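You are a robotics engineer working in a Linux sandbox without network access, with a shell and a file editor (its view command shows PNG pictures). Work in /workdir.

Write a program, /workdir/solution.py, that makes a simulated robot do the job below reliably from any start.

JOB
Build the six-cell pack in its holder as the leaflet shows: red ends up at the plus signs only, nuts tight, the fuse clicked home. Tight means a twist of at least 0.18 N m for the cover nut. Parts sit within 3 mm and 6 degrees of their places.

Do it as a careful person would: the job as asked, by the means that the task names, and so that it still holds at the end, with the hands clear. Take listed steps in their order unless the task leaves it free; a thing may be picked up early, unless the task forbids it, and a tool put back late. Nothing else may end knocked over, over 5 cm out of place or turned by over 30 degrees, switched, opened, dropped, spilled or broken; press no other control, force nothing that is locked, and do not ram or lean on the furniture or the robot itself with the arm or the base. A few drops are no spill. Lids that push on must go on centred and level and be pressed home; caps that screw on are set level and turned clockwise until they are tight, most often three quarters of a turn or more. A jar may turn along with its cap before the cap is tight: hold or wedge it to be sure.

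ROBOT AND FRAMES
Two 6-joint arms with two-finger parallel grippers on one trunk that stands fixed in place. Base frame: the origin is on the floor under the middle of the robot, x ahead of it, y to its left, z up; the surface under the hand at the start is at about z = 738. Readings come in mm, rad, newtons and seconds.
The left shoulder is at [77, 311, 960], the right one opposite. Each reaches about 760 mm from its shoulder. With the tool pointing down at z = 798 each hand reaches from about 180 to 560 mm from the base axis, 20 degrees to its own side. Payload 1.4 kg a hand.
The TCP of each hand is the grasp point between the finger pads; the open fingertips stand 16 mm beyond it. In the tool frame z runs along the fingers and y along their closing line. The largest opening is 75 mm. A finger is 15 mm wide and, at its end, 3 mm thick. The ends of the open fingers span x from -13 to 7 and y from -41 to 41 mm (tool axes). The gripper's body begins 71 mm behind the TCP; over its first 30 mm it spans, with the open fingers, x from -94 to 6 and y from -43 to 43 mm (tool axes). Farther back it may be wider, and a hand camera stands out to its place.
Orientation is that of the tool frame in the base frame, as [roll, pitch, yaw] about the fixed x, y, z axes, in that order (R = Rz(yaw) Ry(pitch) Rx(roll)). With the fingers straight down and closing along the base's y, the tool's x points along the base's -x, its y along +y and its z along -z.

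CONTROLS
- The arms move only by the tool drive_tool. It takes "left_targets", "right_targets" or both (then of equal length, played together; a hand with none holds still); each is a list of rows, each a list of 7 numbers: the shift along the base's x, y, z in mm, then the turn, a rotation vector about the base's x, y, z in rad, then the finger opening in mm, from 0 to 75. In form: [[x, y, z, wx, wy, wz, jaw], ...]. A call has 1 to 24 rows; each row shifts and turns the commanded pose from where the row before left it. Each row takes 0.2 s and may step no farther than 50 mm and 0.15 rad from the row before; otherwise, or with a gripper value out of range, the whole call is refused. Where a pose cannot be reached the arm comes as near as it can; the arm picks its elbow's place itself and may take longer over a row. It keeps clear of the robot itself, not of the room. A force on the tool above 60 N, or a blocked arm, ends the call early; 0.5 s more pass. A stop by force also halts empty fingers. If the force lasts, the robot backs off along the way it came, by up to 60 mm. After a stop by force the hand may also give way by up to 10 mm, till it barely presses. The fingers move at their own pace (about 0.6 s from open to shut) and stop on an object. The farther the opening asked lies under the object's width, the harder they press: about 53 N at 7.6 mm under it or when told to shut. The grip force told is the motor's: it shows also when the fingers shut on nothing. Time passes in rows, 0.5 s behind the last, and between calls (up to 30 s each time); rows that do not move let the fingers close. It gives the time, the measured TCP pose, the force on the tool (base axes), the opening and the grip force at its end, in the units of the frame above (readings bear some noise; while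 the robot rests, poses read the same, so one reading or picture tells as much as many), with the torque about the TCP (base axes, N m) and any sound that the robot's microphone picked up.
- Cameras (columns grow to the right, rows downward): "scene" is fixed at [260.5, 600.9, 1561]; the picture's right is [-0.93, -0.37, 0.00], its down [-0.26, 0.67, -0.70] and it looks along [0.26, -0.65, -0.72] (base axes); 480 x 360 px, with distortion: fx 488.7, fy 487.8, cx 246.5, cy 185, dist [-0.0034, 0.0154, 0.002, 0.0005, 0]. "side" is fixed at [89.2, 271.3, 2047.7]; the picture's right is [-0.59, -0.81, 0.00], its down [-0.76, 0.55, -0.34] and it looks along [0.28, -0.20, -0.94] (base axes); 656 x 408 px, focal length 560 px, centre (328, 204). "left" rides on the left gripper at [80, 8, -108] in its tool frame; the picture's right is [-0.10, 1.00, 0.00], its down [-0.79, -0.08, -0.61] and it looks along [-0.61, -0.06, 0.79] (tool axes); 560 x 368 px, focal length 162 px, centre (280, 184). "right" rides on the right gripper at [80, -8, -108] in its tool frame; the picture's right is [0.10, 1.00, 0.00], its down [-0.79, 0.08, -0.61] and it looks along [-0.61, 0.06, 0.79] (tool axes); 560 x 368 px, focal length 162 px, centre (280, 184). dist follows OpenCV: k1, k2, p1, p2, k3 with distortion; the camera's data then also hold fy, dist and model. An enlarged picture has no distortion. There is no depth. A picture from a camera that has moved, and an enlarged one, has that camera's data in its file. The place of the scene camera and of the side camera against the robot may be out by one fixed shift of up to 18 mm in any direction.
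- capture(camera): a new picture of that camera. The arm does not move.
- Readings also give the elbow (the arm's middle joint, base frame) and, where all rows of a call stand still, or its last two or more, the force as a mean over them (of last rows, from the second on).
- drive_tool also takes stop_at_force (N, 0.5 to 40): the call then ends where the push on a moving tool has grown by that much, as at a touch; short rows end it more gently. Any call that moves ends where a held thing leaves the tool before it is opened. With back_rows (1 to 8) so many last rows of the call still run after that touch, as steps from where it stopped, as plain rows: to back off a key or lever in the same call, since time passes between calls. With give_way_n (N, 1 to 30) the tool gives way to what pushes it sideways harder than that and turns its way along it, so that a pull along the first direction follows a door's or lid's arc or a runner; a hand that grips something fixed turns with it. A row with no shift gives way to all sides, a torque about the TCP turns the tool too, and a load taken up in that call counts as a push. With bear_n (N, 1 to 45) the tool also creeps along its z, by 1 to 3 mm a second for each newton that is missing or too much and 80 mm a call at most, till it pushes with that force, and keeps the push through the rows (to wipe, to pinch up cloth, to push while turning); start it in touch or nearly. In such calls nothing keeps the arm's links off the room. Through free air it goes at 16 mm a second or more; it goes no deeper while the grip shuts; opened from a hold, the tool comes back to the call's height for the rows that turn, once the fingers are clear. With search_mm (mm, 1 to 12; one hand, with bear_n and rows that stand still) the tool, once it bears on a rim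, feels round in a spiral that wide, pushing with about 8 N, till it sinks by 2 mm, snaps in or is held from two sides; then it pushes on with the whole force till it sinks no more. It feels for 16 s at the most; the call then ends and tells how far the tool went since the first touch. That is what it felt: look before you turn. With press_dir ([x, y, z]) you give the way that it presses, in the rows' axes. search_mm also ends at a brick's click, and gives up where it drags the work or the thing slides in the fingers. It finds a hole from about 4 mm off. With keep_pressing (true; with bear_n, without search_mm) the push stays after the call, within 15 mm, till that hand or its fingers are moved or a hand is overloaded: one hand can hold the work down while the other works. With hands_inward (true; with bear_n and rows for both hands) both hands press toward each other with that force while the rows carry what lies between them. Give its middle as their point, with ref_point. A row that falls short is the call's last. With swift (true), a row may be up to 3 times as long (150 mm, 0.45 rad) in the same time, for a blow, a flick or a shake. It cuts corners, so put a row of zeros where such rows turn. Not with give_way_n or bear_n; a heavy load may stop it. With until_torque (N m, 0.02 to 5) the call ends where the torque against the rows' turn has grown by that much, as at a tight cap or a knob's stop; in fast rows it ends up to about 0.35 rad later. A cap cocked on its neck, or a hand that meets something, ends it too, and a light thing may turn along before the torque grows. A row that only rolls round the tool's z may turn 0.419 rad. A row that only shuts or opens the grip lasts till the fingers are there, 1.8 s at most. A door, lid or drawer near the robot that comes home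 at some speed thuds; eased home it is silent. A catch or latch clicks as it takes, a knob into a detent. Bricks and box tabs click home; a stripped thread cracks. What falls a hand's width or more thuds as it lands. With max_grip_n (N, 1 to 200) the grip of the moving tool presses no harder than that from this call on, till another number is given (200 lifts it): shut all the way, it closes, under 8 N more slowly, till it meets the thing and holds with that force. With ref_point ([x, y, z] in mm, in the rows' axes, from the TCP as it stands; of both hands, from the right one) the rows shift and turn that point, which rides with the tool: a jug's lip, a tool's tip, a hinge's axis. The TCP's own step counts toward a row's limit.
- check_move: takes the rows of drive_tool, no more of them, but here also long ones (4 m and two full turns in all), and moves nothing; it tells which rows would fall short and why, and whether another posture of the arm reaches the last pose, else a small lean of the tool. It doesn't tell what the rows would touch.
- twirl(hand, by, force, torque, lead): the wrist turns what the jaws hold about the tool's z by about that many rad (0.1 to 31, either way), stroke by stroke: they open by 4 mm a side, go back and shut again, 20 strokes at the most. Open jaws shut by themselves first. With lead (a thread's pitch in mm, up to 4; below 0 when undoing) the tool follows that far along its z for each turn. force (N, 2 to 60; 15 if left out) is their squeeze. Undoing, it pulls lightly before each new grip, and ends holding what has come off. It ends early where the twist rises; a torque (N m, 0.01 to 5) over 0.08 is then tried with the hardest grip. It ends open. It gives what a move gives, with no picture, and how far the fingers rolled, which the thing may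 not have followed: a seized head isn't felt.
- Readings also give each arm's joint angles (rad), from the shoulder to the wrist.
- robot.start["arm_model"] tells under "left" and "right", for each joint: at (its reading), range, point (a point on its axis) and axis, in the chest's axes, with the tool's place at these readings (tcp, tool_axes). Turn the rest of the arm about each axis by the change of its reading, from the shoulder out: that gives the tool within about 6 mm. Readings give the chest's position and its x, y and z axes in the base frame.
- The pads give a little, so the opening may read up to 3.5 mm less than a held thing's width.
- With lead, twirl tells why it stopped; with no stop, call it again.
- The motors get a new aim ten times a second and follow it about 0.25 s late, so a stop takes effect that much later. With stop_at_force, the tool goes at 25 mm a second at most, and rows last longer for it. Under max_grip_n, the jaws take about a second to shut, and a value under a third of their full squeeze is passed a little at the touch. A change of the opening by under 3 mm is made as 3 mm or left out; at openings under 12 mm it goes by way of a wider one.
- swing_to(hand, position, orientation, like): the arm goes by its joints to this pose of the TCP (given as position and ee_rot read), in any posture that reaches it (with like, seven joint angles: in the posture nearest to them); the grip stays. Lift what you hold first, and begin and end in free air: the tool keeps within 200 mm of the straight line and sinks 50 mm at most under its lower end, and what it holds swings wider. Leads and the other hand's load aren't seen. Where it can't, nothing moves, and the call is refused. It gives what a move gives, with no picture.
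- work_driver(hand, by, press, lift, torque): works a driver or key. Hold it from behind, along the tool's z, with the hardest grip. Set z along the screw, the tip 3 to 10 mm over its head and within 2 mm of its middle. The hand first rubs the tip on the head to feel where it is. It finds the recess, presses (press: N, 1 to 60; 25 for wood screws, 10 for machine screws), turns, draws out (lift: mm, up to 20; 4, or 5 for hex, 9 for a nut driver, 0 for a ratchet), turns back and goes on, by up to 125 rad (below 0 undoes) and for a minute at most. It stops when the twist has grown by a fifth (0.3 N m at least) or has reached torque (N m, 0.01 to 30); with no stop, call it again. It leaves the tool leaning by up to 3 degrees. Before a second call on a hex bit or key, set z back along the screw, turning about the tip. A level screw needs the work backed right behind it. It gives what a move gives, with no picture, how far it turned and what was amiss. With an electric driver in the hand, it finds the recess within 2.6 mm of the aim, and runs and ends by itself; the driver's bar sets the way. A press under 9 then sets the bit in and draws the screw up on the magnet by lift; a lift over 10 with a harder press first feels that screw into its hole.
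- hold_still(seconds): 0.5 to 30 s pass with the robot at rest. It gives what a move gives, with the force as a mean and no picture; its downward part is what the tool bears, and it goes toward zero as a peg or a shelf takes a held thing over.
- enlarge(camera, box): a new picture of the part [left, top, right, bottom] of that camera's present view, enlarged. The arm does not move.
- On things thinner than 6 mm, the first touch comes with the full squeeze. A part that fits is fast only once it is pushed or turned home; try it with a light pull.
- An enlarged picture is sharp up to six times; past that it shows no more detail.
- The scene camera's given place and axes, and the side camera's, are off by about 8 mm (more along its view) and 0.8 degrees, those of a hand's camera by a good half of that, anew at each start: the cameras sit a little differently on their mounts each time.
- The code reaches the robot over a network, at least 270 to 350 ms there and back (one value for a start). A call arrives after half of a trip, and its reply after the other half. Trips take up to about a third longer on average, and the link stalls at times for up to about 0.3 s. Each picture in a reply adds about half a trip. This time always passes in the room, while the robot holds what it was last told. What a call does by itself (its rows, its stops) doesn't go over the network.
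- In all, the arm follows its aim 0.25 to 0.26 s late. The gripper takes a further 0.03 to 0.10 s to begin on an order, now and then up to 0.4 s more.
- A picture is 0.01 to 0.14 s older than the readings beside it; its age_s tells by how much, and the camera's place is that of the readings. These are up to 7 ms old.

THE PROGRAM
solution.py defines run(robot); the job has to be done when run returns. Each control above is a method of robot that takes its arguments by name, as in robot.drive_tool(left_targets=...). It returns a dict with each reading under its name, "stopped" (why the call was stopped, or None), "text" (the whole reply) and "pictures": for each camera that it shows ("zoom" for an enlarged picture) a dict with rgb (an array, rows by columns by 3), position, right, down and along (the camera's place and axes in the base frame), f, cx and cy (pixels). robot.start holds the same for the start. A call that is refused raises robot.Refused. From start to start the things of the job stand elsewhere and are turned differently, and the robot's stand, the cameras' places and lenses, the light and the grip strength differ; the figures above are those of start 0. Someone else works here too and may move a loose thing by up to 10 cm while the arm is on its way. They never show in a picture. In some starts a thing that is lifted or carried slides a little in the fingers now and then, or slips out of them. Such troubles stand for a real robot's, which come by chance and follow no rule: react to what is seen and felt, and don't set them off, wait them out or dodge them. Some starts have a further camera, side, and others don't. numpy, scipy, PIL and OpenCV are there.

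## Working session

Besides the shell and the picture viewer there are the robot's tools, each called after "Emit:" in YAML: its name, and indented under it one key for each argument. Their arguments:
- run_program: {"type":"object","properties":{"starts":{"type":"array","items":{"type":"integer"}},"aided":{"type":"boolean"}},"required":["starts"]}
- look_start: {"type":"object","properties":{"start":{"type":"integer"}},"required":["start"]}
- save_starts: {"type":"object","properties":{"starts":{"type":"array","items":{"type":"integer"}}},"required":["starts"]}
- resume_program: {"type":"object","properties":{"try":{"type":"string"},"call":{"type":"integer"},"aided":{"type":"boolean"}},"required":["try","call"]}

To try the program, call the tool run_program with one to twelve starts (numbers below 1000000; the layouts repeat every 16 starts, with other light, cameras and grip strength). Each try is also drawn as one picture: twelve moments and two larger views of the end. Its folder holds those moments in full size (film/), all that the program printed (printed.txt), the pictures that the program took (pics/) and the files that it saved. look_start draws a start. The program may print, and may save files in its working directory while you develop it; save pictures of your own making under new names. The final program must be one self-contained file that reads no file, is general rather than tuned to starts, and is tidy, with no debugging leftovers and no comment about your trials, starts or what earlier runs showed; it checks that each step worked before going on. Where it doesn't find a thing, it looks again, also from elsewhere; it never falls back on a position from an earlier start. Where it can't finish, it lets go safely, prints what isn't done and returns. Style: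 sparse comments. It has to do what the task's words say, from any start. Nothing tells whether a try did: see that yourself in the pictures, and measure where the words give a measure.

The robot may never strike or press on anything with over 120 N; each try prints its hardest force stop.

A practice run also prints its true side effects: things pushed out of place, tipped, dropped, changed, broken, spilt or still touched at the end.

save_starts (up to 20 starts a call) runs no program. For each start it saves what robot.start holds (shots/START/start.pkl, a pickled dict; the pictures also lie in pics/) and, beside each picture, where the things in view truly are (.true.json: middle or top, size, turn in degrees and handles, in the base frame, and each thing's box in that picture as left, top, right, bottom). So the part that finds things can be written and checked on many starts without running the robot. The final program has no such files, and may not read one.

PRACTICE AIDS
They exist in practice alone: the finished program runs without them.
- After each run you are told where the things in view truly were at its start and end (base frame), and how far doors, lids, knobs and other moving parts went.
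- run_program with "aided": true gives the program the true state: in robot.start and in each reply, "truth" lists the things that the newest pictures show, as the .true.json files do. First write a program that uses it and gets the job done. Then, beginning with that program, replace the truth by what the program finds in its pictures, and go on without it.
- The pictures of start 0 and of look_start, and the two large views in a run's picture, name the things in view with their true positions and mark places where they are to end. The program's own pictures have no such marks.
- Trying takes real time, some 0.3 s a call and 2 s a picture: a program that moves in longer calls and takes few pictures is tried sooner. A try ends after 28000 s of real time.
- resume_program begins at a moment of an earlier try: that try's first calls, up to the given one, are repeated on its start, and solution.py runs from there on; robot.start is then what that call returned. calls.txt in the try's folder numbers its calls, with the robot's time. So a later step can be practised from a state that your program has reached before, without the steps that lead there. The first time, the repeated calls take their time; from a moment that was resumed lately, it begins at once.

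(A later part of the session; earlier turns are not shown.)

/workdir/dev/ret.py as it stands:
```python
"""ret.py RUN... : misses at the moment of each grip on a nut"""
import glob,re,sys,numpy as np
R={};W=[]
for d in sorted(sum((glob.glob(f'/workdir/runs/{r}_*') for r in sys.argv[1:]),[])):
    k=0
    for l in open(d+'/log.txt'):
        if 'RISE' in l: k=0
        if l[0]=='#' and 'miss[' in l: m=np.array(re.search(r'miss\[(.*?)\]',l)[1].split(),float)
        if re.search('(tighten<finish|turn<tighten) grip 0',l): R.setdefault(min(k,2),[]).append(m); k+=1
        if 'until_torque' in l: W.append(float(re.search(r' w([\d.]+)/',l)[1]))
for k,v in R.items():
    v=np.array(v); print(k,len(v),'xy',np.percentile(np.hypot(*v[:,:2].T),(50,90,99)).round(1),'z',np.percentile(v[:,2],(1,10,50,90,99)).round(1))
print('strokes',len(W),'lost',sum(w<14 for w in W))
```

Emit:
run_program:
  starts: [16,17,40,32,46,47,62,107]
  aided: true

```text
start 16: the program ran to its end; ended at 976 s after 508 calls; force stops 0; side effects: none; picture: runs/051_start16/film.png
truly, at the start (base frame, mm): round cell middle [355.0, 91.0, 773.0], turned 73.0 degrees; round cell middle [462.0, 180.0, 779.0], turned 180.0 degrees; round cell middle [426.0, 180.0, 779.0], turned 180.0 degrees; round cell middle [534.0, 179.0, 779.0], turned 180.0 degrees; round cell middle [637.0, 9.0, 773.0], turned -22.0 degrees; round cell middle [570.0, 179.0, 779.0], turned 180.0 degrees; contact board middle [298.0, -80.0, 742.0], turned 0.0 degrees; pack cover middle [569.0, -236.0, 772.0], turned 86.0 degrees; cover nut middle [429.0, -84.0, 744.0], turned 43.0 degrees; cover nut middle [461.0, -161.0, 744.0], turned 156.0 degrees; plug-in fuse middle [398.0, -25.0, 743.0], turned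 -121.0 degrees; cell block middle [480.0, 179.0, 751.0], turned 0.0 degrees; cell case middle [530.0, -80.0, 795.0], turned -97.0 degrees; fuse block middle [466.0, 58.0, 747.0], turned -97.0 degrees
truly, at the end (base frame, mm): round cell middle [355.0, 91.0, 773.0], turned 73.0 degrees; round cell middle [462.0, 180.0, 779.0], turned 180.0 degrees; round cell middle [426.0, 180.0, 779.0], turned 180.0 degrees; round cell middle [534.0, 179.0, 779.0], turned 180.0 degrees; round cell middle [637.0, 9.0, 773.0], turned -22.0 degrees; round cell middle [570.0, 179.0, 779.0], turned 180.0 degrees; contact board middle [298.0, -80.0, 742.0], turned 0.0 degrees; pack cover middle [530.0, -75.0, 811.0], turned 83.0 degrees; cover nut middle [525.0, -121.0, 838.0], turned 91.0 degrees; cover nut middle [536.0, -30.0, 838.0], turned 132.0 degrees; plug-in fuse middle [530.0, -74.0, 849.0], turned 83.0 degrees; cell block middle [480.0, 179.0, 751.0], turned 0.0 degrees; fuse block middle [466.0, 58.0, 747.0], turned -97.0 degrees
cover: the cover is not as it was seen
The pack is built.

start 17: the program ran to its end; ended at 1025 s after 594 calls; force stops 0; side effects: none; picture: runs/051_start17/film.png
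truly, at the start (base frame, mm): round cell middle [343.0, 159.0, 780.0], turned -117.0 degrees; round cell middle [495.0, 290.0, 786.0], turned -171.0 degrees; round cell middle [385.0, 184.0, 780.0], turned -81.0 degrees; round cell middle [566.0, 301.0, 786.0], turned -171.0 degrees; round cell middle [683.0, 177.0, 780.0], turned 89.0 degrees; round cell middle [602.0, 307.0, 786.0], turned -171.0 degrees; contact board middle [457.0, -187.0, 749.0], turned 116.0 degrees; pack cover middle [660.0, 14.0, 778.0], turned 104.0 degrees; cover nut middle [482.0, -67.0, 751.0], turned -143.0 degrees; cover nut middle [550.0, -72.0, 751.0], turned 95.0 degrees; plug-in fuse middle [354.0, 64.0, 749.0], turned 25.0 degrees; cell case middle [561.0, 51.0, 802.0], turned -85.0 degrees; fuse block middle [470.0, 173.0, 754.0], turned -85.0 degrees; cell block middle [513.0, 293.0, 758.0], turned 9.0 degrees
truly, at the end (base frame, mm): round cell middle [343.0, 159.0, 780.0], turned -117.0 degrees; round cell middle [495.0, 290.0, 786.0], turned -171.0 degrees; round cell middle [385.0, 184.0, 780.0], turned -81.0 degrees; round cell middle [566.0, 301.0, 786.0], turned -171.0 degrees; round cell middle [683.0, 177.0, 780.0], turned 89.0 degrees; round cell middle [602.0, 307.0, 786.0], turned -171.0 degrees; contact board middle [457.0, -187.0, 749.0], turned 116.0 degrees; pack cover middle [560.0, 56.0, 817.0], turned 95.0 degrees; cover nut middle [564.0, 10.0, 845.0], turned 152.0 degrees; cover nut middle [556.0, 101.0, 845.0], turned 4.0 degrees; plug-in fuse middle [560.0, 56.0, 856.0], turned 97.0 degrees; cell block middle [513.0, 293.0, 758.0], turned 9.0 degrees; fuse block middle [470.0, 173.0, 754.0], turned -85.0 degrees
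fuse: the fuse is not as it was seen
The pack is built.

start 40: the program ran to its end; ended at 1058 s after 565 calls; force stops 0; side effects: none; picture: runs/051_start40/film.png
truly, at the start (base frame, mm): round cell middle [438.0, 266.0, 777.0], turned -130.0 degrees; round cell middle [561.0, 208.0, 783.0], turned -179.0 degrees; round cell middle [543.0, 297.0, 777.0], turned 48.0 degrees; round cell middle [633.0, 210.0, 783.0], turned -179.0 degrees; round cell middle [443.0, 108.0, 777.0], turned 21.0 degrees; round cell middle [669.0, 210.0, 783.0], turned -179.0 degrees; contact board middle [421.0, -33.0, 746.0], turned 87.0 degrees; pack cover middle [469.0, -314.0, 776.0], turned -115.0 degrees; cover nut middle [628.0, -125.0, 748.0], turned 27.0 degrees; cover nut middle [526.0, -184.0, 748.0], turned 73.0 degrees; plug-in fuse middle [485.0, -30.0, 747.0], turned 28.0 degrees; fuse block middle [507.0, 105.0, 751.0], turned -89.0 degrees; cell block middle [579.0, 209.0, 755.0], turned 1.0 degrees; cell case middle [589.0, -23.0, 799.0], turned -89.0 degrees
truly, at the end (base frame, mm): round cell middle [438.0, 266.0, 777.0], turned -130.0 degrees; round cell middle [561.0, 208.0, 783.0], turned -179.0 degrees; round cell middle [543.0, 297.0, 777.0], turned 48.0 degrees; round cell middle [633.0, 210.0, 783.0], turned -179.0 degrees; round cell middle [443.0, 108.0, 777.0], turned 21.0 degrees; round cell middle [669.0, 210.0, 783.0], turned -179.0 degrees; contact board middle [421.0, -33.0, 746.0], turned 87.0 degrees; pack cover middle [589.0, -18.0, 815.0], turned -89.0 degrees; cover nut middle [588.0, 28.0, 842.0], turned 5.0 degrees; cover nut middle [590.0, -64.0, 842.0], turned 41.0 degrees; plug-in fuse middle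 [589.0, -17.0, 854.0], turned 91.0 degrees; cell block middle [579.0, 209.0, 755.0], turned 1.0 degrees; fuse block middle [507.0, 105.0, 751.0], turned -89.0 degrees
nut: the nut is not as it was seen
The pack is built.

start 32: the program ran to its end; ended at 989 s after 494 calls; force stops 0; side effects: none; picture: runs/051_start32/film.png
truly, at the start (base frame, mm): round cell middle [355.0, 91.0, 773.0], turned 73.0 degrees; round cell middle [462.0, 180.0, 779.0], turned 180.0 degrees; round cell middle [426.0, 180.0, 779.0], turned 180.0 degrees; round cell middle [534.0, 179.0, 779.0], turned 180.0 degrees; round cell middle [637.0, 9.0, 773.0], turned -22.0 degrees; round cell middle [570.0, 179.0, 779.0], turned 180.0 degrees; contact board middle [298.0, -80.0, 742.0], turned 0.0 degrees; pack cover middle [569.0, -236.0, 772.0], turned 86.0 degrees; cover nut middle [429.0, -84.0, 744.0], turned 43.0 degrees; cover nut middle [461.0, -161.0, 744.0], turned 156.0 degrees; plug-in fuse middle [398.0, -25.0, 743.0], turned -121.0 degrees; cell case middle [530.0, -80.0, 795.0], turned -97.0 degrees; fuse block middle [466.0, 58.0, 747.0], turned -97.0 degrees; cell block middle [480.0, 179.0, 751.0], turned 0.0 degrees
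truly, at the end (base frame, mm): round cell middle [355.0, 91.0, 773.0], turned 73.0 degrees; round cell middle [462.0, 180.0, 779.0], turned 180.0 degrees; round cell middle [426.0, 180.0, 779.0], turned 180.0 degrees; round cell middle [534.0, 179.0, 779.0], turned 180.0 degrees; round cell middle [637.0, 9.0, 773.0], turned -22.0 degrees; round cell middle [570.0, 179.0, 779.0], turned 180.0 degrees; contact board middle [298.0, -80.0, 742.0], turned 0.0 degrees; pack cover middle [530.0, -75.0, 811.0], turned 83.0 degrees; cover nut middle [525.0, -121.0, 838.0], turned 79.0 degrees; cover nut middle [536.0, -29.0, 838.0], turned 131.0 degrees; plug-in fuse middle [530.0, -75.0, 849.0], turned 83.0 degrees; cell block middle [480.0, 179.0, 751.0], turned 0.0 degrees; fuse block middle [466.0, 58.0, 747.0], turned -97.0 degrees
The pack is built.

start 46: the program ran to its end; ended at 1115 s after 562 calls; force stops 0; side effects: none; picture: runs/051_start46/film.png
truly, at the start (base frame, mm): round cell middle [331.0, 293.0, 778.0], turned 117.0 degrees; round cell middle [538.0, 255.0, 784.0], turned -175.0 degrees; round cell middle [381.0, 253.0, 778.0], turned -29.0 degrees; round cell middle [609.0, 261.0, 784.0], turned -175.0 degrees; round cell middle [536.0, 322.0, 778.0], turned -127.0 degrees; round cell middle [645.0, 264.0, 784.0], turned -175.0 degrees; contact board middle [355.0, 135.0, 747.0], turned -143.0 degrees; pack cover middle [670.0, 145.0, 776.0], turned -68.0 degrees; cover nut middle [471.0, -22.0, 749.0], turned 40.0 degrees; cover nut middle [587.0, -203.0, 749.0], turned -144.0 degrees; plug-in fuse middle [387.0, 179.0, 756.0], turned 91.0 degrees; fuse block middle [479.0, 157.0, 752.0], turned -86.0 degrees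; cell case middle [569.0, 34.0, 800.0], turned -86.0 degrees; cell block middle [556.0, 257.0, 756.0], turned 5.0 degrees
truly, at the end (base frame, mm): round cell middle [331.0, 293.0, 778.0], turned 117.0 degrees; round cell middle [538.0, 255.0, 784.0], turned -175.0 degrees; round cell middle [381.0, 253.0, 778.0], turned -29.0 degrees; round cell middle [609.0, 261.0, 784.0], turned -175.0 degrees; round cell middle [536.0, 322.0, 778.0], turned -127.0 degrees; round cell middle [645.0, 264.0, 784.0], turned -175.0 degrees; contact board middle [355.0, 135.0, 747.0], turned -143.0 degrees; pack cover middle [568.0, 39.0, 815.0], turned -86.0 degrees; cover nut middle [572.0, -7.0, 843.0], turned -3.0 degrees; cover nut middle [565.0, 84.0, 843.0], turned -159.0 degrees; plug-in fuse middle [567.0, 39.0, 854.0], turned 94.0 degrees; cell block middle [556.0, 257.0, 756.0], turned 5.0 degrees; fuse block middle [479.0, 157.0, 752.0], turned -86.0 degrees
The pack is built.

start 47: the program ran to its end; ended at 970 s after 490 calls; force stops 0; side effects: none; picture: runs/051_start47/film.png
truly, at the start (base frame, mm): round cell middle [321.0, 119.0, 770.0], turned 12.0 degrees; round cell middle [514.0, 182.0, 776.0], turned -178.0 degrees; round cell middle [323.0, 211.0, 770.0], turned 146.0 degrees; round cell middle [586.0, 185.0, 776.0], turned -178.0 degrees; round cell middle [597.0, 92.0, 770.0], turned -57.0 degrees; round cell middle [622.0, 186.0, 776.0], turned -178.0 degrees; contact board middle [363.0, -25.0, 739.0], turned 36.0 degrees; pack cover middle [489.0, -319.0, 768.0], turned 85.0 degrees; cover nut middle [512.0, -129.0, 741.0], turned -54.0 degrees; cover nut middle [613.0, -232.0, 741.0], turned -35.0 degrees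; plug-in fuse middle [369.0, 115.0, 739.0], turned -97.0 degrees; fuse block middle [465.0, 99.0, 744.0], turned -90.0 degrees; cell block middle [532.0, 183.0, 748.0], turned 2.0 degrees; cell case middle [544.0, -31.0, 791.0], turned -90.0 degrees
truly, at the end (base frame, mm): round cell middle [321.0, 119.0, 770.0], turned 12.0 degrees; round cell middle [514.0, 182.0, 776.0], turned -178.0 degrees; round cell middle [323.0, 211.0, 770.0], turned 146.0 degrees; round cell middle [586.0, 185.0, 776.0], turned -178.0 degrees; round cell middle [597.0, 92.0, 770.0], turned -57.0 degrees; round cell middle [622.0, 186.0, 776.0], turned -178.0 degrees; contact board middle [363.0, -25.0, 739.0], turned 36.0 degrees; pack cover middle [543.0, -27.0, 807.0], turned 89.0 degrees; cover nut middle [544.0, 20.0, 834.0], turned -151.0 degrees; cover nut middle [543.0, -72.0, 834.0], turned -30.0 degrees; plug-in fuse middle [542.0, -27.0, 846.0], turned 90.0 degrees; cell block middle [532.0, 183.0, 748.0], turned 2.0 degrees; fuse block middle [465.0, 99.0, 744.0], turned -90.0 degrees
nut: the nut is not as it was seen
The pack is built.

start 62: the program ran to its end; ended at 1035 s after 801 calls; force stops 0; side effects: none; picture: runs/051_start62/film.png
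truly, at the start (base frame, mm): round cell middle [331.0, 293.0, 778.0], turned 117.0 degrees; round cell middle [538.0, 255.0, 784.0], turned -175.0 degrees; round cell middle [381.0, 253.0, 778.0], turned -29.0 degrees; round cell middle [609.0, 261.0, 784.0], turned -175.0 degrees; round cell middle [536.0, 322.0, 778.0], turned -127.0 degrees; round cell middle [645.0, 264.0, 784.0], turned -175.0 degrees; contact board middle [355.0, 135.0, 747.0], turned -143.0 degrees; pack cover middle [670.0, 145.0, 776.0], turned -68.0 degrees; cover nut middle [471.0, -22.0, 749.0], turned 40.0 degrees; cover nut middle [587.0, -203.0, 749.0], turned -144.0 degrees; plug-in fuse middle [387.0, 179.0, 756.0], turned 91.0 degrees; fuse block middle [479.0, 157.0, 752.0], turned -86.0 degrees; cell block middle [556.0, 257.0, 756.0], turned 5.0 degrees; cell case middle [569.0, 34.0, 800.0], turned -86.0 degrees
truly, at the end (base frame, mm): round cell middle [331.0, 293.0, 778.0], turned 117.0 degrees; round cell middle [538.0, 255.0, 784.0], turned -175.0 degrees; round cell middle [381.0, 253.0, 778.0], turned -29.0 degrees; round cell middle [609.0, 261.0, 784.0], turned -175.0 degrees; round cell middle [536.0, 322.0, 778.0], turned -127.0 degrees; round cell middle [645.0, 264.0, 784.0], turned -175.0 degrees; contact board middle [355.0, 135.0, 747.0], turned -143.0 degrees; pack cover middle [561.0, -46.0, 804.0], turned 46.0 degrees; cover nut middle [297.0, -126.0, 749.0], turned -129.0 degrees; cover nut middle [587.0, -203.0, 749.0], turned -144.0 degrees; plug-in fuse middle [387.0, 179.0, 756.0], turned 91.0 degrees; cell case middle [569.0, 33.0, 800.0], turned -86.0 degrees; fuse block middle [479.0, 157.0, 752.0], turned -86.0 degrees
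nut: the fingers missed the nut
nut: the nut does not go in
nut: the nut does not go in
nut: the nut does not go in
nut: the nut does not go in
^^^^^^^^^^^^^
  File "solution.py", line 618, in play
    self.send(rows[i:i + 24], **options)
    ~~~~~~~~~^^^^^^^^^^^^^^^^^^^^^^^^^^^
  File "solution.py", line 622, in send
    self.reply = self.robot.drive_tool(**{f"{self.hand}_targets": np.array(rows, float).tolist()}, **options)
                 ~~~~~~~~~~~~~~~~~~~~~^^^^^^^^^^^^^^^^^^^^^^^^^^^^^^^^^^^^^^^^^^^^^^^^^^^^^^^^^^^^^^^^^^^^^^^
  File "solution.py", line 1815, in call
    if _n[1]>globals().get('MOST',1400): raise _Abort('dev abort')
                                         ^^^^^^^^^^^^^^^^^^^^^^^^^
<run_path>._Abort: dev abort

start 107: the program ran to its end; ended at 906 s after 468 calls; force stops 0; side effects: none; picture: runs/051_start107/film.png
truly, at the start (base frame, mm): round cell middle [300.0, 87.0, 770.0], turned -2.0 degrees; round cell middle [516.0, 109.0, 776.0], turned 180.0 degrees; round cell middle [534.0, 211.0, 770.0], turned 4.0 degrees; round cell middle [588.0, 109.0, 776.0], turned 180.0 degrees; round cell middle [632.0, -38.0, 770.0], turned 175.0 degrees; round cell middle [624.0, 108.0, 776.0], turned 180.0 degrees; contact board middle [362.0, -155.0, 739.0], turned -56.0 degrees; pack cover middle [618.0, -136.0, 768.0], turned -96.0 degrees; cover nut middle [418.0, -256.0, 741.0], turned 55.0 degrees; cover nut middle [455.0, -352.0, 741.0], turned 65.0 degrees; plug-in fuse middle [541.0, 39.0, 739.0], turned 0.0 degrees; cell case middle [509.0, -101.0, 792.0], turned -93.0 degrees; fuse block middle [436.0, 32.0, 744.0], turned -93.0 degrees; video antenna middle [501.0, 724.0, 778.0], turned -93.0 degrees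; cell block middle [534.0, 109.0, 748.0], turned 0.0 degrees
truly, at the end (base frame, mm): round cell middle [300.0, 87.0, 770.0], turned -2.0 degrees; round cell middle [516.0, 109.0, 776.0], turned 180.0 degrees; round cell middle [534.0, 211.0, 770.0], turned 4.0 degrees; round cell middle [588.0, 109.0, 776.0], turned 180.0 degrees; round cell middle [632.0, -38.0, 770.0], turned 175.0 degrees; round cell middle [624.0, 108.0, 776.0], turned 180.0 degrees; contact board middle [362.0, -155.0, 739.0], turned -56.0 degrees; pack cover middle [509.0, -97.0, 807.0], turned -94.0 degrees; cover nut middle [507.0, -142.0, 834.0], turned 91.0 degrees; cover nut middle [512.0, -51.0, 834.0], turned 89.0 degrees; plug-in fuse middle [509.0, -97.0, 846.0], turned 87.0 degrees; video antenna middle [501.0, 724.0, 778.0], turned -93.0 degrees; cell case middle [509.0, -101.0, 792.0], turned -94.0 degrees; cell block middle [534.0, 109.0, 748.0], turned 0.0 degrees
The pack is built.
```

```bash
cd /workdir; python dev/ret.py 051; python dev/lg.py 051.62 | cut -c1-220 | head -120
```

```text
0 71 xy [1.  2.1 4.7] z [-3.5 -2.1 -0.1  1.5  5.6]
1 58 xy [1.1 2.2 4.5] z [-2.3 -1.6  0.2  2.   5.3]
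2 146 xy [1.2 2.8 5.2] z [-4.  -1.3 -0.2  1.8  6.6]
strokes 275 lost 0
== 051_start62
 |0@42 via l0.7 |1@104 l1.8
   119 >> nut: the fingers missed the nut
 l1.8
   279 >> nut: the nut does not go in
 l1.8
   438 >> nut: the nut does not go in
 l1.8
   608 >> nut: the nut does not go in
 l1.8
   762 >> nut: the nut does not go in
 l1.8 Traceback (most recent call last): Traceback (most recent call last): calls 801 real 1256.69 cpu 73.69
```

View /workdir/runs/051_start62/film.png

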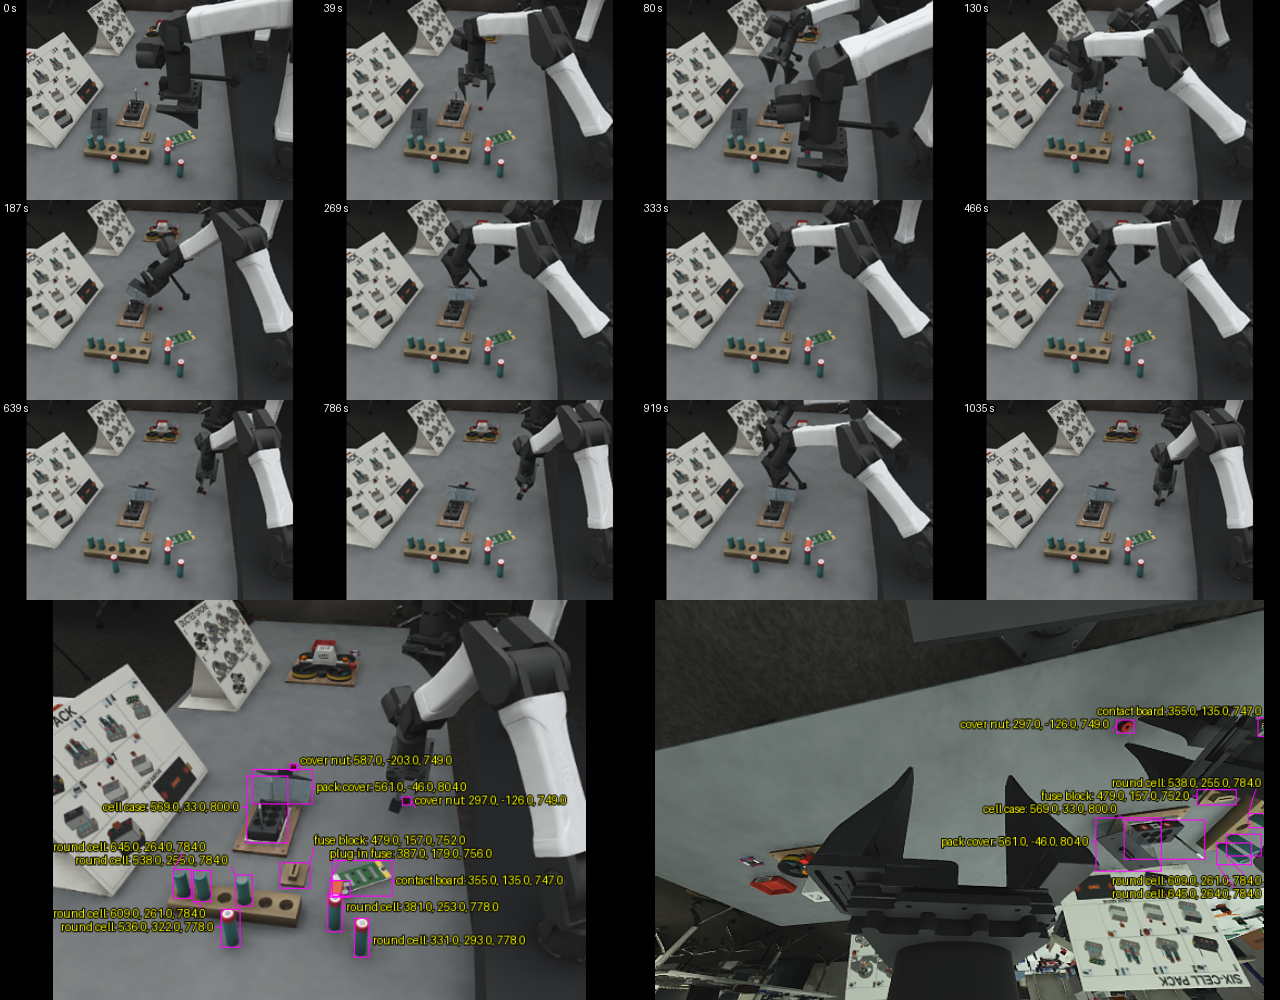

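```bash
cd /workdir && python dev/lg.py 051.62 60 122 -v | cut -c1-230
```

```text
== 051_start62
#60 r cross<watchers n24 [524.2 -61.2 918.4] y5 t45 miss[0.8 -1 1.2] F[1 1 1] M[0.03 0.01 -0.02] w75.0/0 
 @61 sight_held<insert COVER s0.66 n122 [559.1 50.1 875.7] [-0.9 0.3 95.6] moved[-3.6 -0.2 -0.2] 0.0s
 @61 sight_held<insert COVER s0.65 n124 [559.2 48.8 877.1] [-0.8 1.7 95.8] moved[-4.3 1.1 -14.9] 0.1s
 @62 find<anchor HOLDER s0.83 n316 [556.5 51.1 754.2] [-0.1 -0.2 -83.9] moved[-1.3 -1.7 0.4] 0.1s
 @62 find<anchor CASE s0.97 n899 [556.1 50.9 754.2] [-0.4 -0.5 -84.1] moved[-1.7 -1.8 0.3] 0.1s
 @62 find<anchor HOLDER s0.84 n313 [556.3 50.9 754.4] [-0.3 -0.4 -84] moved[0.2 0 0.2] 0.0s
 @62 find<anchor CASE s0.96 n898 [556 50.8 754.3] [-0.4 -0.5 -84.1] moved[-0.3 -0.1 -0.1] 0.0s
 @62 read<__init__ COVER s0.80 n273 [554.5 43.3 877.4] [-0.5 1 98.4] moved[-4.9 -9.8 2.8] 0.1s
 @63 find<anchor HOLDER s0.72 n291 [565.6 51.7 753] [0.3 -0 -83.8] moved[7.8 -1 -0.9] 0.1s
 @63 find<anchor CASE s0.92 n521 [565.2 51.2 752.7] [0.1 -0.2 -84] moved[7.7 -1.4 -1.1] 0.1s
 @63 find<anchor HOLDER s0.85 n314 [565.5 51.8 753.1] [0.4 -0 -83.9] moved[0 0.5 0.4] 0.0s
 @63 find<anchor CASE s0.90 n518 [565.3 51.6 753] [0.3 -0.1 -84] moved[0 -0.1 -0.1] 0.0s
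 @63 read<__init__ COVER s0.69 n127 [559 50.5 875.5] [-0.7 -0 96.2] moved[-0.2 0.3 -0.2] 0.0s
 GAUGE [8.6 -4.8 123.2] [0.7 -0.5 2.6] hold [-16.3 3.1 44.7] [178.6 44.9 1.1]
#64 l feed<insert n4 [557.8 104.7 895.3] y-85 t44 miss[-1 -2.7 1.4] F[-3 0 -2] M[0.03 -0.05 0.02] w59.0/54 
 @65 find<anchor HOLDER s0.83 n312 [556.2 50.9 754.4] [-0.4 -0.5 -84.1] moved[-0 0 0] 0.0s
 @65 find<anchor CASE s0.96 n896 [555.9 50.7 754.4] [-0.4 -0.5 -84.1] moved[-0.1 -0.1 0] 0.0s
 @65 read<feed COVER s0.85 n266 [552.9 46.8 879.3] [-0.7 0.5 96.1] moved[-2.9 -2.3 0.5] 0.0s
 @66 find<anchor HOLDER s0.71 n297 [570.3 54.1 752.6] [0.4 -0.1 -83.8] moved[4.7 2.4 -0.4] 0.0s
 @66 find<anchor CASE s0.92 n555 [570.1 54.1 752.7] [0.3 -0.1 -83.9] moved[0.1 0.2 0.2] 0.0s
 @66 read<feed COVER s0.69 n130 [563 58 877.4] [-0.8 -0.1 93] moved[0.2 0.6 0.3] 0.0s
 GAUGE [4.5 -4.9 125] [0.9 -0.1 0.1] hold [-16 3.4 44] [178.8 44.5 1.5]
#67 l feed<insert n2 [562.5 109.7 895.2] y-86 t44 miss[-0.2 -2.9 1.8] F[11 -2 2] M[0.01 0.03 -0.05] w59.0/55 
 @68 find<anchor HOLDER s0.86 n321 [556.2 50.9 754.4] [-0.4 -0.5 -84.1] moved[0 -0 0] 0.0s
 @68 find<anchor CASE s0.95 n888 [555.9 50.7 754.4] [-0.4 -0.5 -84.1] moved[-0.2 -0.1 -0] 0.0s
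 @68 read<feed COVER s0.86 n274 [554.5 51.2 877.3] [0.5 0.7 95.1] moved[-2.5 -0.6 -2.4] 0.0s
 @69 find<anchor HOLDER s0.74 n330 [573.7 54.9 753] [0.5 -0 -83.8] moved[3.5 0.7 0.2] 0.0s
 @69 find<anchor CASE s0.89 n555 [573.5 54.9 753.1] [0.4 -0 -83.9] moved[0.1 0.2 0.1] 0.0s
 @69 read<feed COVER s0.71 n131 [566.4 64.3 875] [0.5 -0.5 92.6] moved[-0.4 0.9 -0.6] 0.0s
 GAUGE [-0.2 -3.6 122.8] [-0.6 -0.1 -0.2] hold [-15 3 43.9] [178.9 45.1 1.5]
#70 l feed<insert n6 [565.7 109.9 875.4] y-85 t44 miss[-0.3 -2.6 3.3] F[1 1 1] M[0.01 0.01 -0.04] w59.0/55 
 @71 find<anchor HOLDER s0.85 n319 [556.2 50.9 754.4] [-0.4 -0.5 -84.1] moved[0 0 0] 0.0s
 @71 find<anchor CASE s0.96 n855 [555.9 50.7 754.4] [-0.4 -0.5 -84.1] moved[-0.1 -0.1 -0] 0.0s
 @71 read<feed COVER s0.92 n370 [557.7 50.7 861.7] [0.4 0.6 98.1] moved[1.4 -1.3 2.8] 0.0s
 @72 find<anchor HOLDER s0.91 n393 [571.8 55.2 752.9] [0.5 -0 -83.8] moved[-1.9 0.3 -0.2] 0.0s
 @72 find<anchor CASE s0.93 n533 [571.7 55.1 752.8] [0.5 -0 -83.9] moved[0.2 0 -0] 0.0s
 @72 read<feed COVER s0.65 n119 [570.1 64.6 859] [-0.2 -0.5 92.5] moved[-0 0.5 -0.1] 0.0s
 GAUGE [0.3 2.4 106.9] [-0.1 -0.1 1.6] hold [-14.6 3.1 43.6] [179 45.2 1.9]
#73 l feed<insert n5 [564.8 109.7 855.6] y-87 t44 miss[0.2 -1.6 4.4] F[2 -1 1] M[0.02 0.01 0.01] w59.0/54 
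 @74 find<anchor HOLDER s0.86 n326 [556.2 50.9 754.4] [-0.4 -0.5 -84.1] moved[0 0 0] 0.0s
 @74 find<anchor CASE s0.98 n803 [555.9 50.8 754.4] [-0.4 -0.5 -84.1] moved[-0.2 -0 -0] 0.0s
 @74 read<feed COVER s0.91 n468 [557.4 52.3 842.6] [0.2 0.3 96.7] moved[-0.4 0.4 0.2] 0.0s
 @75 find<anchor HOLDER s0.90 n391 [570.3 54.4 752.8] [0.5 0 -83.8] moved[-1.5 -0.8 -0] 0.0s
 @75 find<anchor CASE s0.93 n482 [570.4 54.3 752.7] [0.5 0 -83.9] moved[0.3 0.1 -0.1] 0.0s
 @75 read<feed COVER s0.67 n124 [569.1 65.5 839.7] [-0.6 -0.8 91.1] moved[-0.1 0 -0.1] 0.0s
 GAUGE [-1.4 2.5 87.6] [0.3 0.1 -0.2] hold [-14.5 3 43.7] [179 45.2 1.8]
#76 l feed<insert n6 [562.4 108 835.5] y-87 t44 miss[1 -1.7 2.8] F[2 0 0] M[0.01 -0.01 -0.03] w59.0/54 
 @77 find<anchor HOLDER s0.84 n316 [556.2 50.9 754.4] [-0.4 -0.5 -84.1] moved[-0 0 -0] 0.0s
 @77 find<anchor CASE s0.96 n591 [555.9 50.8 754.4] [-0.4 -0.5 -84.1] moved[-0.3 -0.1 0] 0.0s
 @77 read<feed COVER s0.93 n520 [557.7 51.8 821.2] [0.6 0.4 96.7] moved[0.4 1.1 0.9] 0.0s
 @78 find<anchor HOLDER s0.92 n394 [567.7 53.3 752.7] [0.5 0 -83.9] moved[-2.7 -1.1 -0] 0.0s
 @78 find<anchor CASE s0.91 n388 [567.8 53.1 752.6] [0.5 0.1 -84] moved[0.4 -0 -0.1] 0.0s
 @78 read<feed COVER s0.76 n136 [567.2 64.1 818.1] [-0.1 -0.8 91.5] moved[0.2 0.2 -0] 0.0s
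 GAUGE [-2.2 4 65.1] [-0.2 0.1 0.5] hold [-14.3 3.2 43.5] [178.9 45.3 1.4]
#79 l feed<insert n4 [559.1 105.4 821.7] y-87 t44 miss[-0.3 -0.2 -0.6] F[9 -1 -2] M[0 0.06 -0.01] w59.0/54 
 @80 find<anchor HOLDER s0.84 n317 [556.2 51 754.4] [-0.4 -0.4 -84] moved[0 0 0] 0.0s
 @80 find<anchor CASE s0.93 n408 [555.9 50.9 754.4] [-0.4 -0.4 -84] moved[-0.4 0 -0] 0.0s
 @80 read<feed COVER s0.93 n514 [554.6 52 803.6] [0.9 0.3 96.5] moved[-0.7 0.3 1.2] 0.0s
 @81 find<anchor HOLDER s0.85 n332 [565.6 51.7 752.7] [0.4 0.1 -84] moved[-2.1 -1.5 0.1] 0.0s
 @81 find<anchor CASE s0.78 n164 [565.6 51.5 752.6] [0.4 0.1 -84.1] moved[0.3 -0.1 -0.1] 0.0s
 @81 read<feed COVER s0.78 n139 [562.4 63.2 800.7] [0.1 -0.6 91] moved[0 0.2 0.2] 0.0s
 GAUGE [-2.3 0.4 47.8] [-0.5 0 0.1] hold [-14.3 3.2 43.2] [178.9 45 1.6]
#82 l feed<insert n1 [558.8 103.1 818.5] y-87 t44 miss[-0.7 -0.6 -0.9] F[4 -1 1] M[0.02 0.03 0] w59.0/54 
 @83 find<anchor HOLDER s0.84 n317 [556.2 51 754.4] [-0.3 -0.4 -84] moved[-0 -0 0] 0.0s
 @83 find<anchor CASE s0.90 n381 [555.9 50.9 754.4] [-0.3 -0.4 -84] moved[-0.3 0.1 0] 0.0s
 @83 read<feed COVER s0.96 n528 [554.2 49.3 798.7] [0.4 0.5 96.5] moved[-2.3 -1.3 -0.1] 0.0s
 @84 find<anchor HOLDER s0.86 n356 [564.7 51.6 752.7] [0.3 0 -84] moved[-0.9 -0 0.1] 0.0s
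 @84 find<anchor CASE s0.77 n129 [564.7 51.5 752.6] [0.3 0 -84.1] moved[0.2 -0 -0] 0.0s
 @84 read<feed COVER s0.76 n136 [561.1 60.1 798] [-0.3 -0.6 91] moved[-0.1 -0.3 -0.1] 0.0s
 GAUGE [1.2 -1.2 44.2] [-0 0 -0.1] hold [-14.4 3.2 43.5] [178.9 45.2 1.5]
#85 l feed<insert n1 [559.8 104.5 817.3] y-87 t44 miss[0.5 -0.9 2] F[-4 0 -1] M[0.02 -0.03 0.02] w59.0/54 
 @86 find<anchor HOLDER s0.82 n312 [556.2 50.9 754.4] [-0.3 -0.4 -84] moved[-0 -0 0] 0.0s
 @86 find<anchor CASE s0.93 n404 [555.9 50.9 754.4] [-0.3 -0.4 -84] moved[-0.2 0 -0] 0.0s
 @86 read<feed COVER s0.93 n512 [556.3 48.8 803] [-0.1 0.6 96.2] moved[-1 -2.4 2.7] 0.0s
 @87 find<anchor HOLDER s0.91 n366 [565.2 52.5 752.5] [0.3 -0 -84] moved[0.4 1 -0.1] 0.0s
 @87 find<anchor CASE s0.78 n145 [565.1 52.3 752.5] [0.3 -0 -84.1] moved[0.3 -0.1 -0.1] 0.0s
 @87 read<feed COVER s0.77 n136 [563.6 60.5 799.6] [-0.7 -0.6 90.9] moved[-0.1 -0.1 -0.1] 0.0s
 GAUGE [1 1.7 47.2] [0.5 -0.3 -0.2] hold [-14.5 3.1 43.7] [179 45.3 1.5]
#88 l feed<insert n1 [557.9 105.3 814.5] y-87 t44 miss[0.8 -1.6 3.1] F[6 -2 0] M[0.02 0.02 0.02] w59.0/54 
 @89 find<anchor HOLDER s0.80 n305 [556.2 51 754.4] [-0.3 -0.4 -84] moved[0 0 0] 0.0s
 @89 find<anchor CASE s0.92 n391 [555.9 50.9 754.4] [-0.3 -0.4 -84] moved[-0.2 0.1 -0] 0.0s
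 @89 read<feed COVER s0.94 n524 [554.6 49.2 800.9] [0.4 0.5 96.1] moved[-1.8 -1 1.1] 0.0s
 @90 find<anchor HOLDER s0.90 n359 [565.7 52.8 752.6] [0.3 -0.1 -83.9] moved[0.5 0.3 0.1] 0.0s
 @90 find<anchor CASE s0.80 n148 [565.7 52.6 752.5] [0.3 -0.1 -84.1] moved[0.2 -0.1 -0.1] 0.0s
 @90 read<feed COVER s0.73 n132 [562.5 61.3 797.7] [-0.2 -0.5 91] moved[0 0 0.1] 0.0s
 GAUGE [0.7 -0.2 45.3] [-0.1 -0.1 -0.2] hold [-14.5 3.1 43.5] [179 45.1 1.4]
#91 l feed<insert n1 [557.8 106 812.8] y-87 t44 miss[0.5 -2.3 -1] F[-7 2 -1] M[0.01 -0.02 -0.06] w59.0/54 
 @92 find<anchor HOLDER s0.83 n311 [556.2 50.9 754.4] [-0.3 -0.4 -84] moved[0 -0 0] 0.0s
 @92 find<anchor CASE s0.91 n385 [555.6 50.5 754.4] [-0.3 -0.4 -83.9] moved[-0.5 -0.4 0] 0.0s
 @92 read<feed COVER s0.95 n501 [555.5 50.2 795.1] [0.3 0.3 96.6] moved[-0.5 -0.2 1.5] 0.0s
 @93 find<anchor HOLDER s0.94 n363 [565.1 52.9 752.8] [0.3 -0.1 -83.9] moved[-0.6 0.1 0.3] 0.0s
 @93 find<anchor CASE s0.72 n88 [564.7 52.4 752.8] [0.3 -0.1 -83.9] moved[0.2 -0 -0] 0.0s
 @93 read<feed COVER s0.79 n127 [562.8 61.8 792.1] [-0.2 -0.8 91.6] moved[-0.1 -0.7 0] 0.0s
 GAUGE [-0.7 1.3 39.4] [-0 0.1 0.1] hold [-15 3 44.1] [178.9 45.2 1.3]
#94 l feed<insert n3 [556.7 105.2 804] y-87 t44 miss[1.1 -1.5 3.4] F[3 1 1] M[0.04 0.07 -0.06] w59.0/54 
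 @95 find<anchor HOLDER s0.81 n304 [556.3 50.9 754.4] [-0.3 -0.3 -84] moved[0 -0 -0] 0.0s
 @95 find<anchor CASE s0.83 n346 [555.6 50.4 754.5] [-0.3 -0.4 -83.9] moved[-0.3 -0 0] 0.0s
 @95 read<feed COVER s0.91 n460 [555.7 50.2 790.9] [0.2 0.3 96.7] moved[-1.1 -1.1 1.3] 0.0s
 @96 find<anchor HOLDER s0.92 n350 [564.6 52 752.3] [0.2 -0 -84] moved[-0.6 -0.8 -0.5] 0.0s
 @96 find<anchor CASE s0.51 n42 [564.2 51.5 752.2] [0.2 -0.1 -84] moved[0.2 -0 -0] 0.0s
 @96 read<feed COVER s0.77 n121 [562.2 62 788] [-0.4 0.1 90.8] moved[-0.2 1.2 0.7] 0.0s
 GAUGE [-0.9 2 34.8] [0.1 0 0.2] hold [-14.7 2.8 42.8] [179.6 44.3 2.4]
#97 l feed<insert n2 [555.1 104.1 799.9] y-87 t44 miss[2.4 -0.8 2.2] F[-9 2 1] M[0.05 0.04 0.06] w59.0/54 
 @98 find<anchor HOLDER s0.83 n313 [556.2 50.9 754.4] [-0.3 -0.3 -84] moved[-0 0 -0.1] 0.0s
 @98 find<anchor CASE s0.84 n357 [555.5 50.4 754.5] [-0.2 -0.3 -83.9] moved[-0.3 -0.1 0.1] 0.0s
 @98 read<feed COVER s0.96 n520 [555.6 50.2 785.9] [0.2 0.3 96.5] moved[-1.8 -1.1 2.1] 0.0s
 @99 find<anchor HOLDER s0.94 n343 [563.6 51.4 752.4] [0.2 -0 -84.1] moved[-1 -0.6 0.1] 0.0s
 @99 find<anchor CASE s0.70 n35 [563.2 50.7 752.4] [0.2 -0 -84.2] moved[0.3 -0.1 -0] 0.0s
 @99 read<feed COVER s0.73 n129 [561.3 62.1 783] [-0.5 0.2 90.1] moved[-0.1 0.8 -0] 0.0s
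 GAUGE [-1.2 2.2 29.6] [0.2 -0 0.1] hold [-14.1 2.8 42.2] [-180 44.2 3]
#100 l insert<step n1 [555.1 104.1 799.9] y-87 t44 miss[2.5 -0.5 2.6] F[-2 0 0] M[-0.03 -0.08 0] w59.0/54 
#101 l let_go<insert grip 69 F[2 0 0] M[0 -0.02 0.02] w68.9/0
#102 l let_go<insert n4 [555.1 104.1 844.9] y-87 t44 miss[-0.5 -0.6 -3.8] F[0 0 -2] M[-0.03 -0.05 -0.02] w68.9/0 
 @103 find<anchor HOLDER s0.81 n381 [565.6 51.5 753] [0.3 -0.1 -84.1] moved[7.9 -1.2 -0.9] 0.1s
 @103 find<anchor CASE s0.84 n132 [565.2 51 752.4] [0.3 0.1 -84] moved[7.9 -1.1 -1.4] 0.1s
 @103 find<anchor HOLDER s0.94 n361 [565.6 51.6 753] [0.3 -0.1 -84.1] moved[-0 0 0] 0.0s
 @103 find<anchor CASE s0.88 n74 [565.1 51.3 752.9] [0.3 -0.1 -84.2] moved[-0 0.3 -0.1] 0.0s
 @104 rise<finish COVER s0.83 n239 [564.5 51.4 783.6] [-0.4 0.2 96.2] moved[-0.5 0.1 -0] 0.1s
 RISE cover 0.0
STEP 1 call 104 t=170/129 cpu 21
PICK nut left ease 1.76 w18 sw0 x0 from [456.6 -9.2 762.1] y-15 t35 to [556.7 9.2 861.1] y-24 t35
#105 r cross<park n24 [250 -400 950] y-10 t-0 miss[1.6 0 -1.5] F[0 -1 0] M[0.01 0.03 -0.01] w75.0/0 
#106 l cross<travel n24 [456.6 -9.2 815] y-15 t35 miss[26.1 -6.2 39.8] F[-2 3 6] M[0.15 -0.29 0.16] w59.0/55 
 @107 sight<pick NUT s0.97 n113 [456.8 -13.4 746.6] [-0 0.1 75] moved[-5.7 -2.6 1.8] 0.0s
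 @107 sight<pick NUT s0.97 n113 [456.8 -13.4 746.6] [0 0.1 75] moved[-5.7 -2.6 1.8] 0.0s
#108 l pick<fetch n3 [450.9 -11.8 786.7] y-15 t35 miss[36.9 -1.2 48.2] F[2 0 10] M[0.29 -0.06 0.21] w58.3/55 
#109 l trim<pick n4 [450.9 -11.8 786.7] y-15 t35 miss[35.2 -1.5 45.7] F[-3 5 14] M[0.3 -0.24 0.45] w58.3/56 
#110 l trim<pick n3 [450.9 -11.8 786.7] y-15 t35 miss[34.3 -1.9 45.4] F[-3 7 12] M[0.21 -0.31 0.42] w58.3/54 
#111 l trim<pick n3 [450.9 -11.8 786.7] y-15 t35 miss[33.9 -2.4 45.4] F[-4 7 12] M[0.21 -0.26 0.31] w58.3/55 
 @112 sight<pick NUT s0.99 n120 [454.3 -15.3 745.2] [0.2 0.3 75] moved[-2.5 -1.9 -1.4] 0.0s
 @112 sight<pick NUT s0.99 n120 [454.3 -15.3 745.2] [0.2 0.3 75] moved[-2.5 -1.9 -1.4] 0.0s
#113 l pick<fetch n4 [448.5 -13.7 762.5] y-15 t35 miss[35.8 -1.5 67.1] F[-7 5 21] M[0.62 -0.05 0.54] w58.3/55 
#114 l trim<pick n4 [448.5 -13.7 762.5] y-15 t35 miss[36.1 -1.5 66.7] F[-9 9 21] M[0.56 -0.22 0.73] w58.3/55 
#115 l trim<pick n4 [448.5 -13.7 762.5] y-15 t35 miss[36.1 -1.4 66.6] F[-8 5 23] M[0.53 -0.11 0.64] w58.3/55 
#116 l trim<pick n4 [448.5 -13.7 762.5] y-15 t35 miss[36.8 -0.6 66.6] F[-9 6 21] M[0.58 -0.22 0.74] w58.3/55 
#117 l pick<fetch grip 0 F[-10 7 22] M[0.54 -0.17 0.66] w58.3/56
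#118 l let_go<pick grip 70 F[2 1 4] M[-0.18 0.05 -0.02] w70.2/0
#119 l let_go<pick n4 [448.5 -13.7 807.5] y-15 t35 miss[-16.4 8.7 -22.3] F[0 0 -2] M[-0.02 -0.01 0.01] w70.4/0 
>> nut: the fingers missed the nut
#121 l cross<park n29 [250 400 950] y10 t-0 miss[-7.5 -8.2 -7.3] F[-2 -2 -2] M[0.03 -0.03 0.02] w70.4/0 
```

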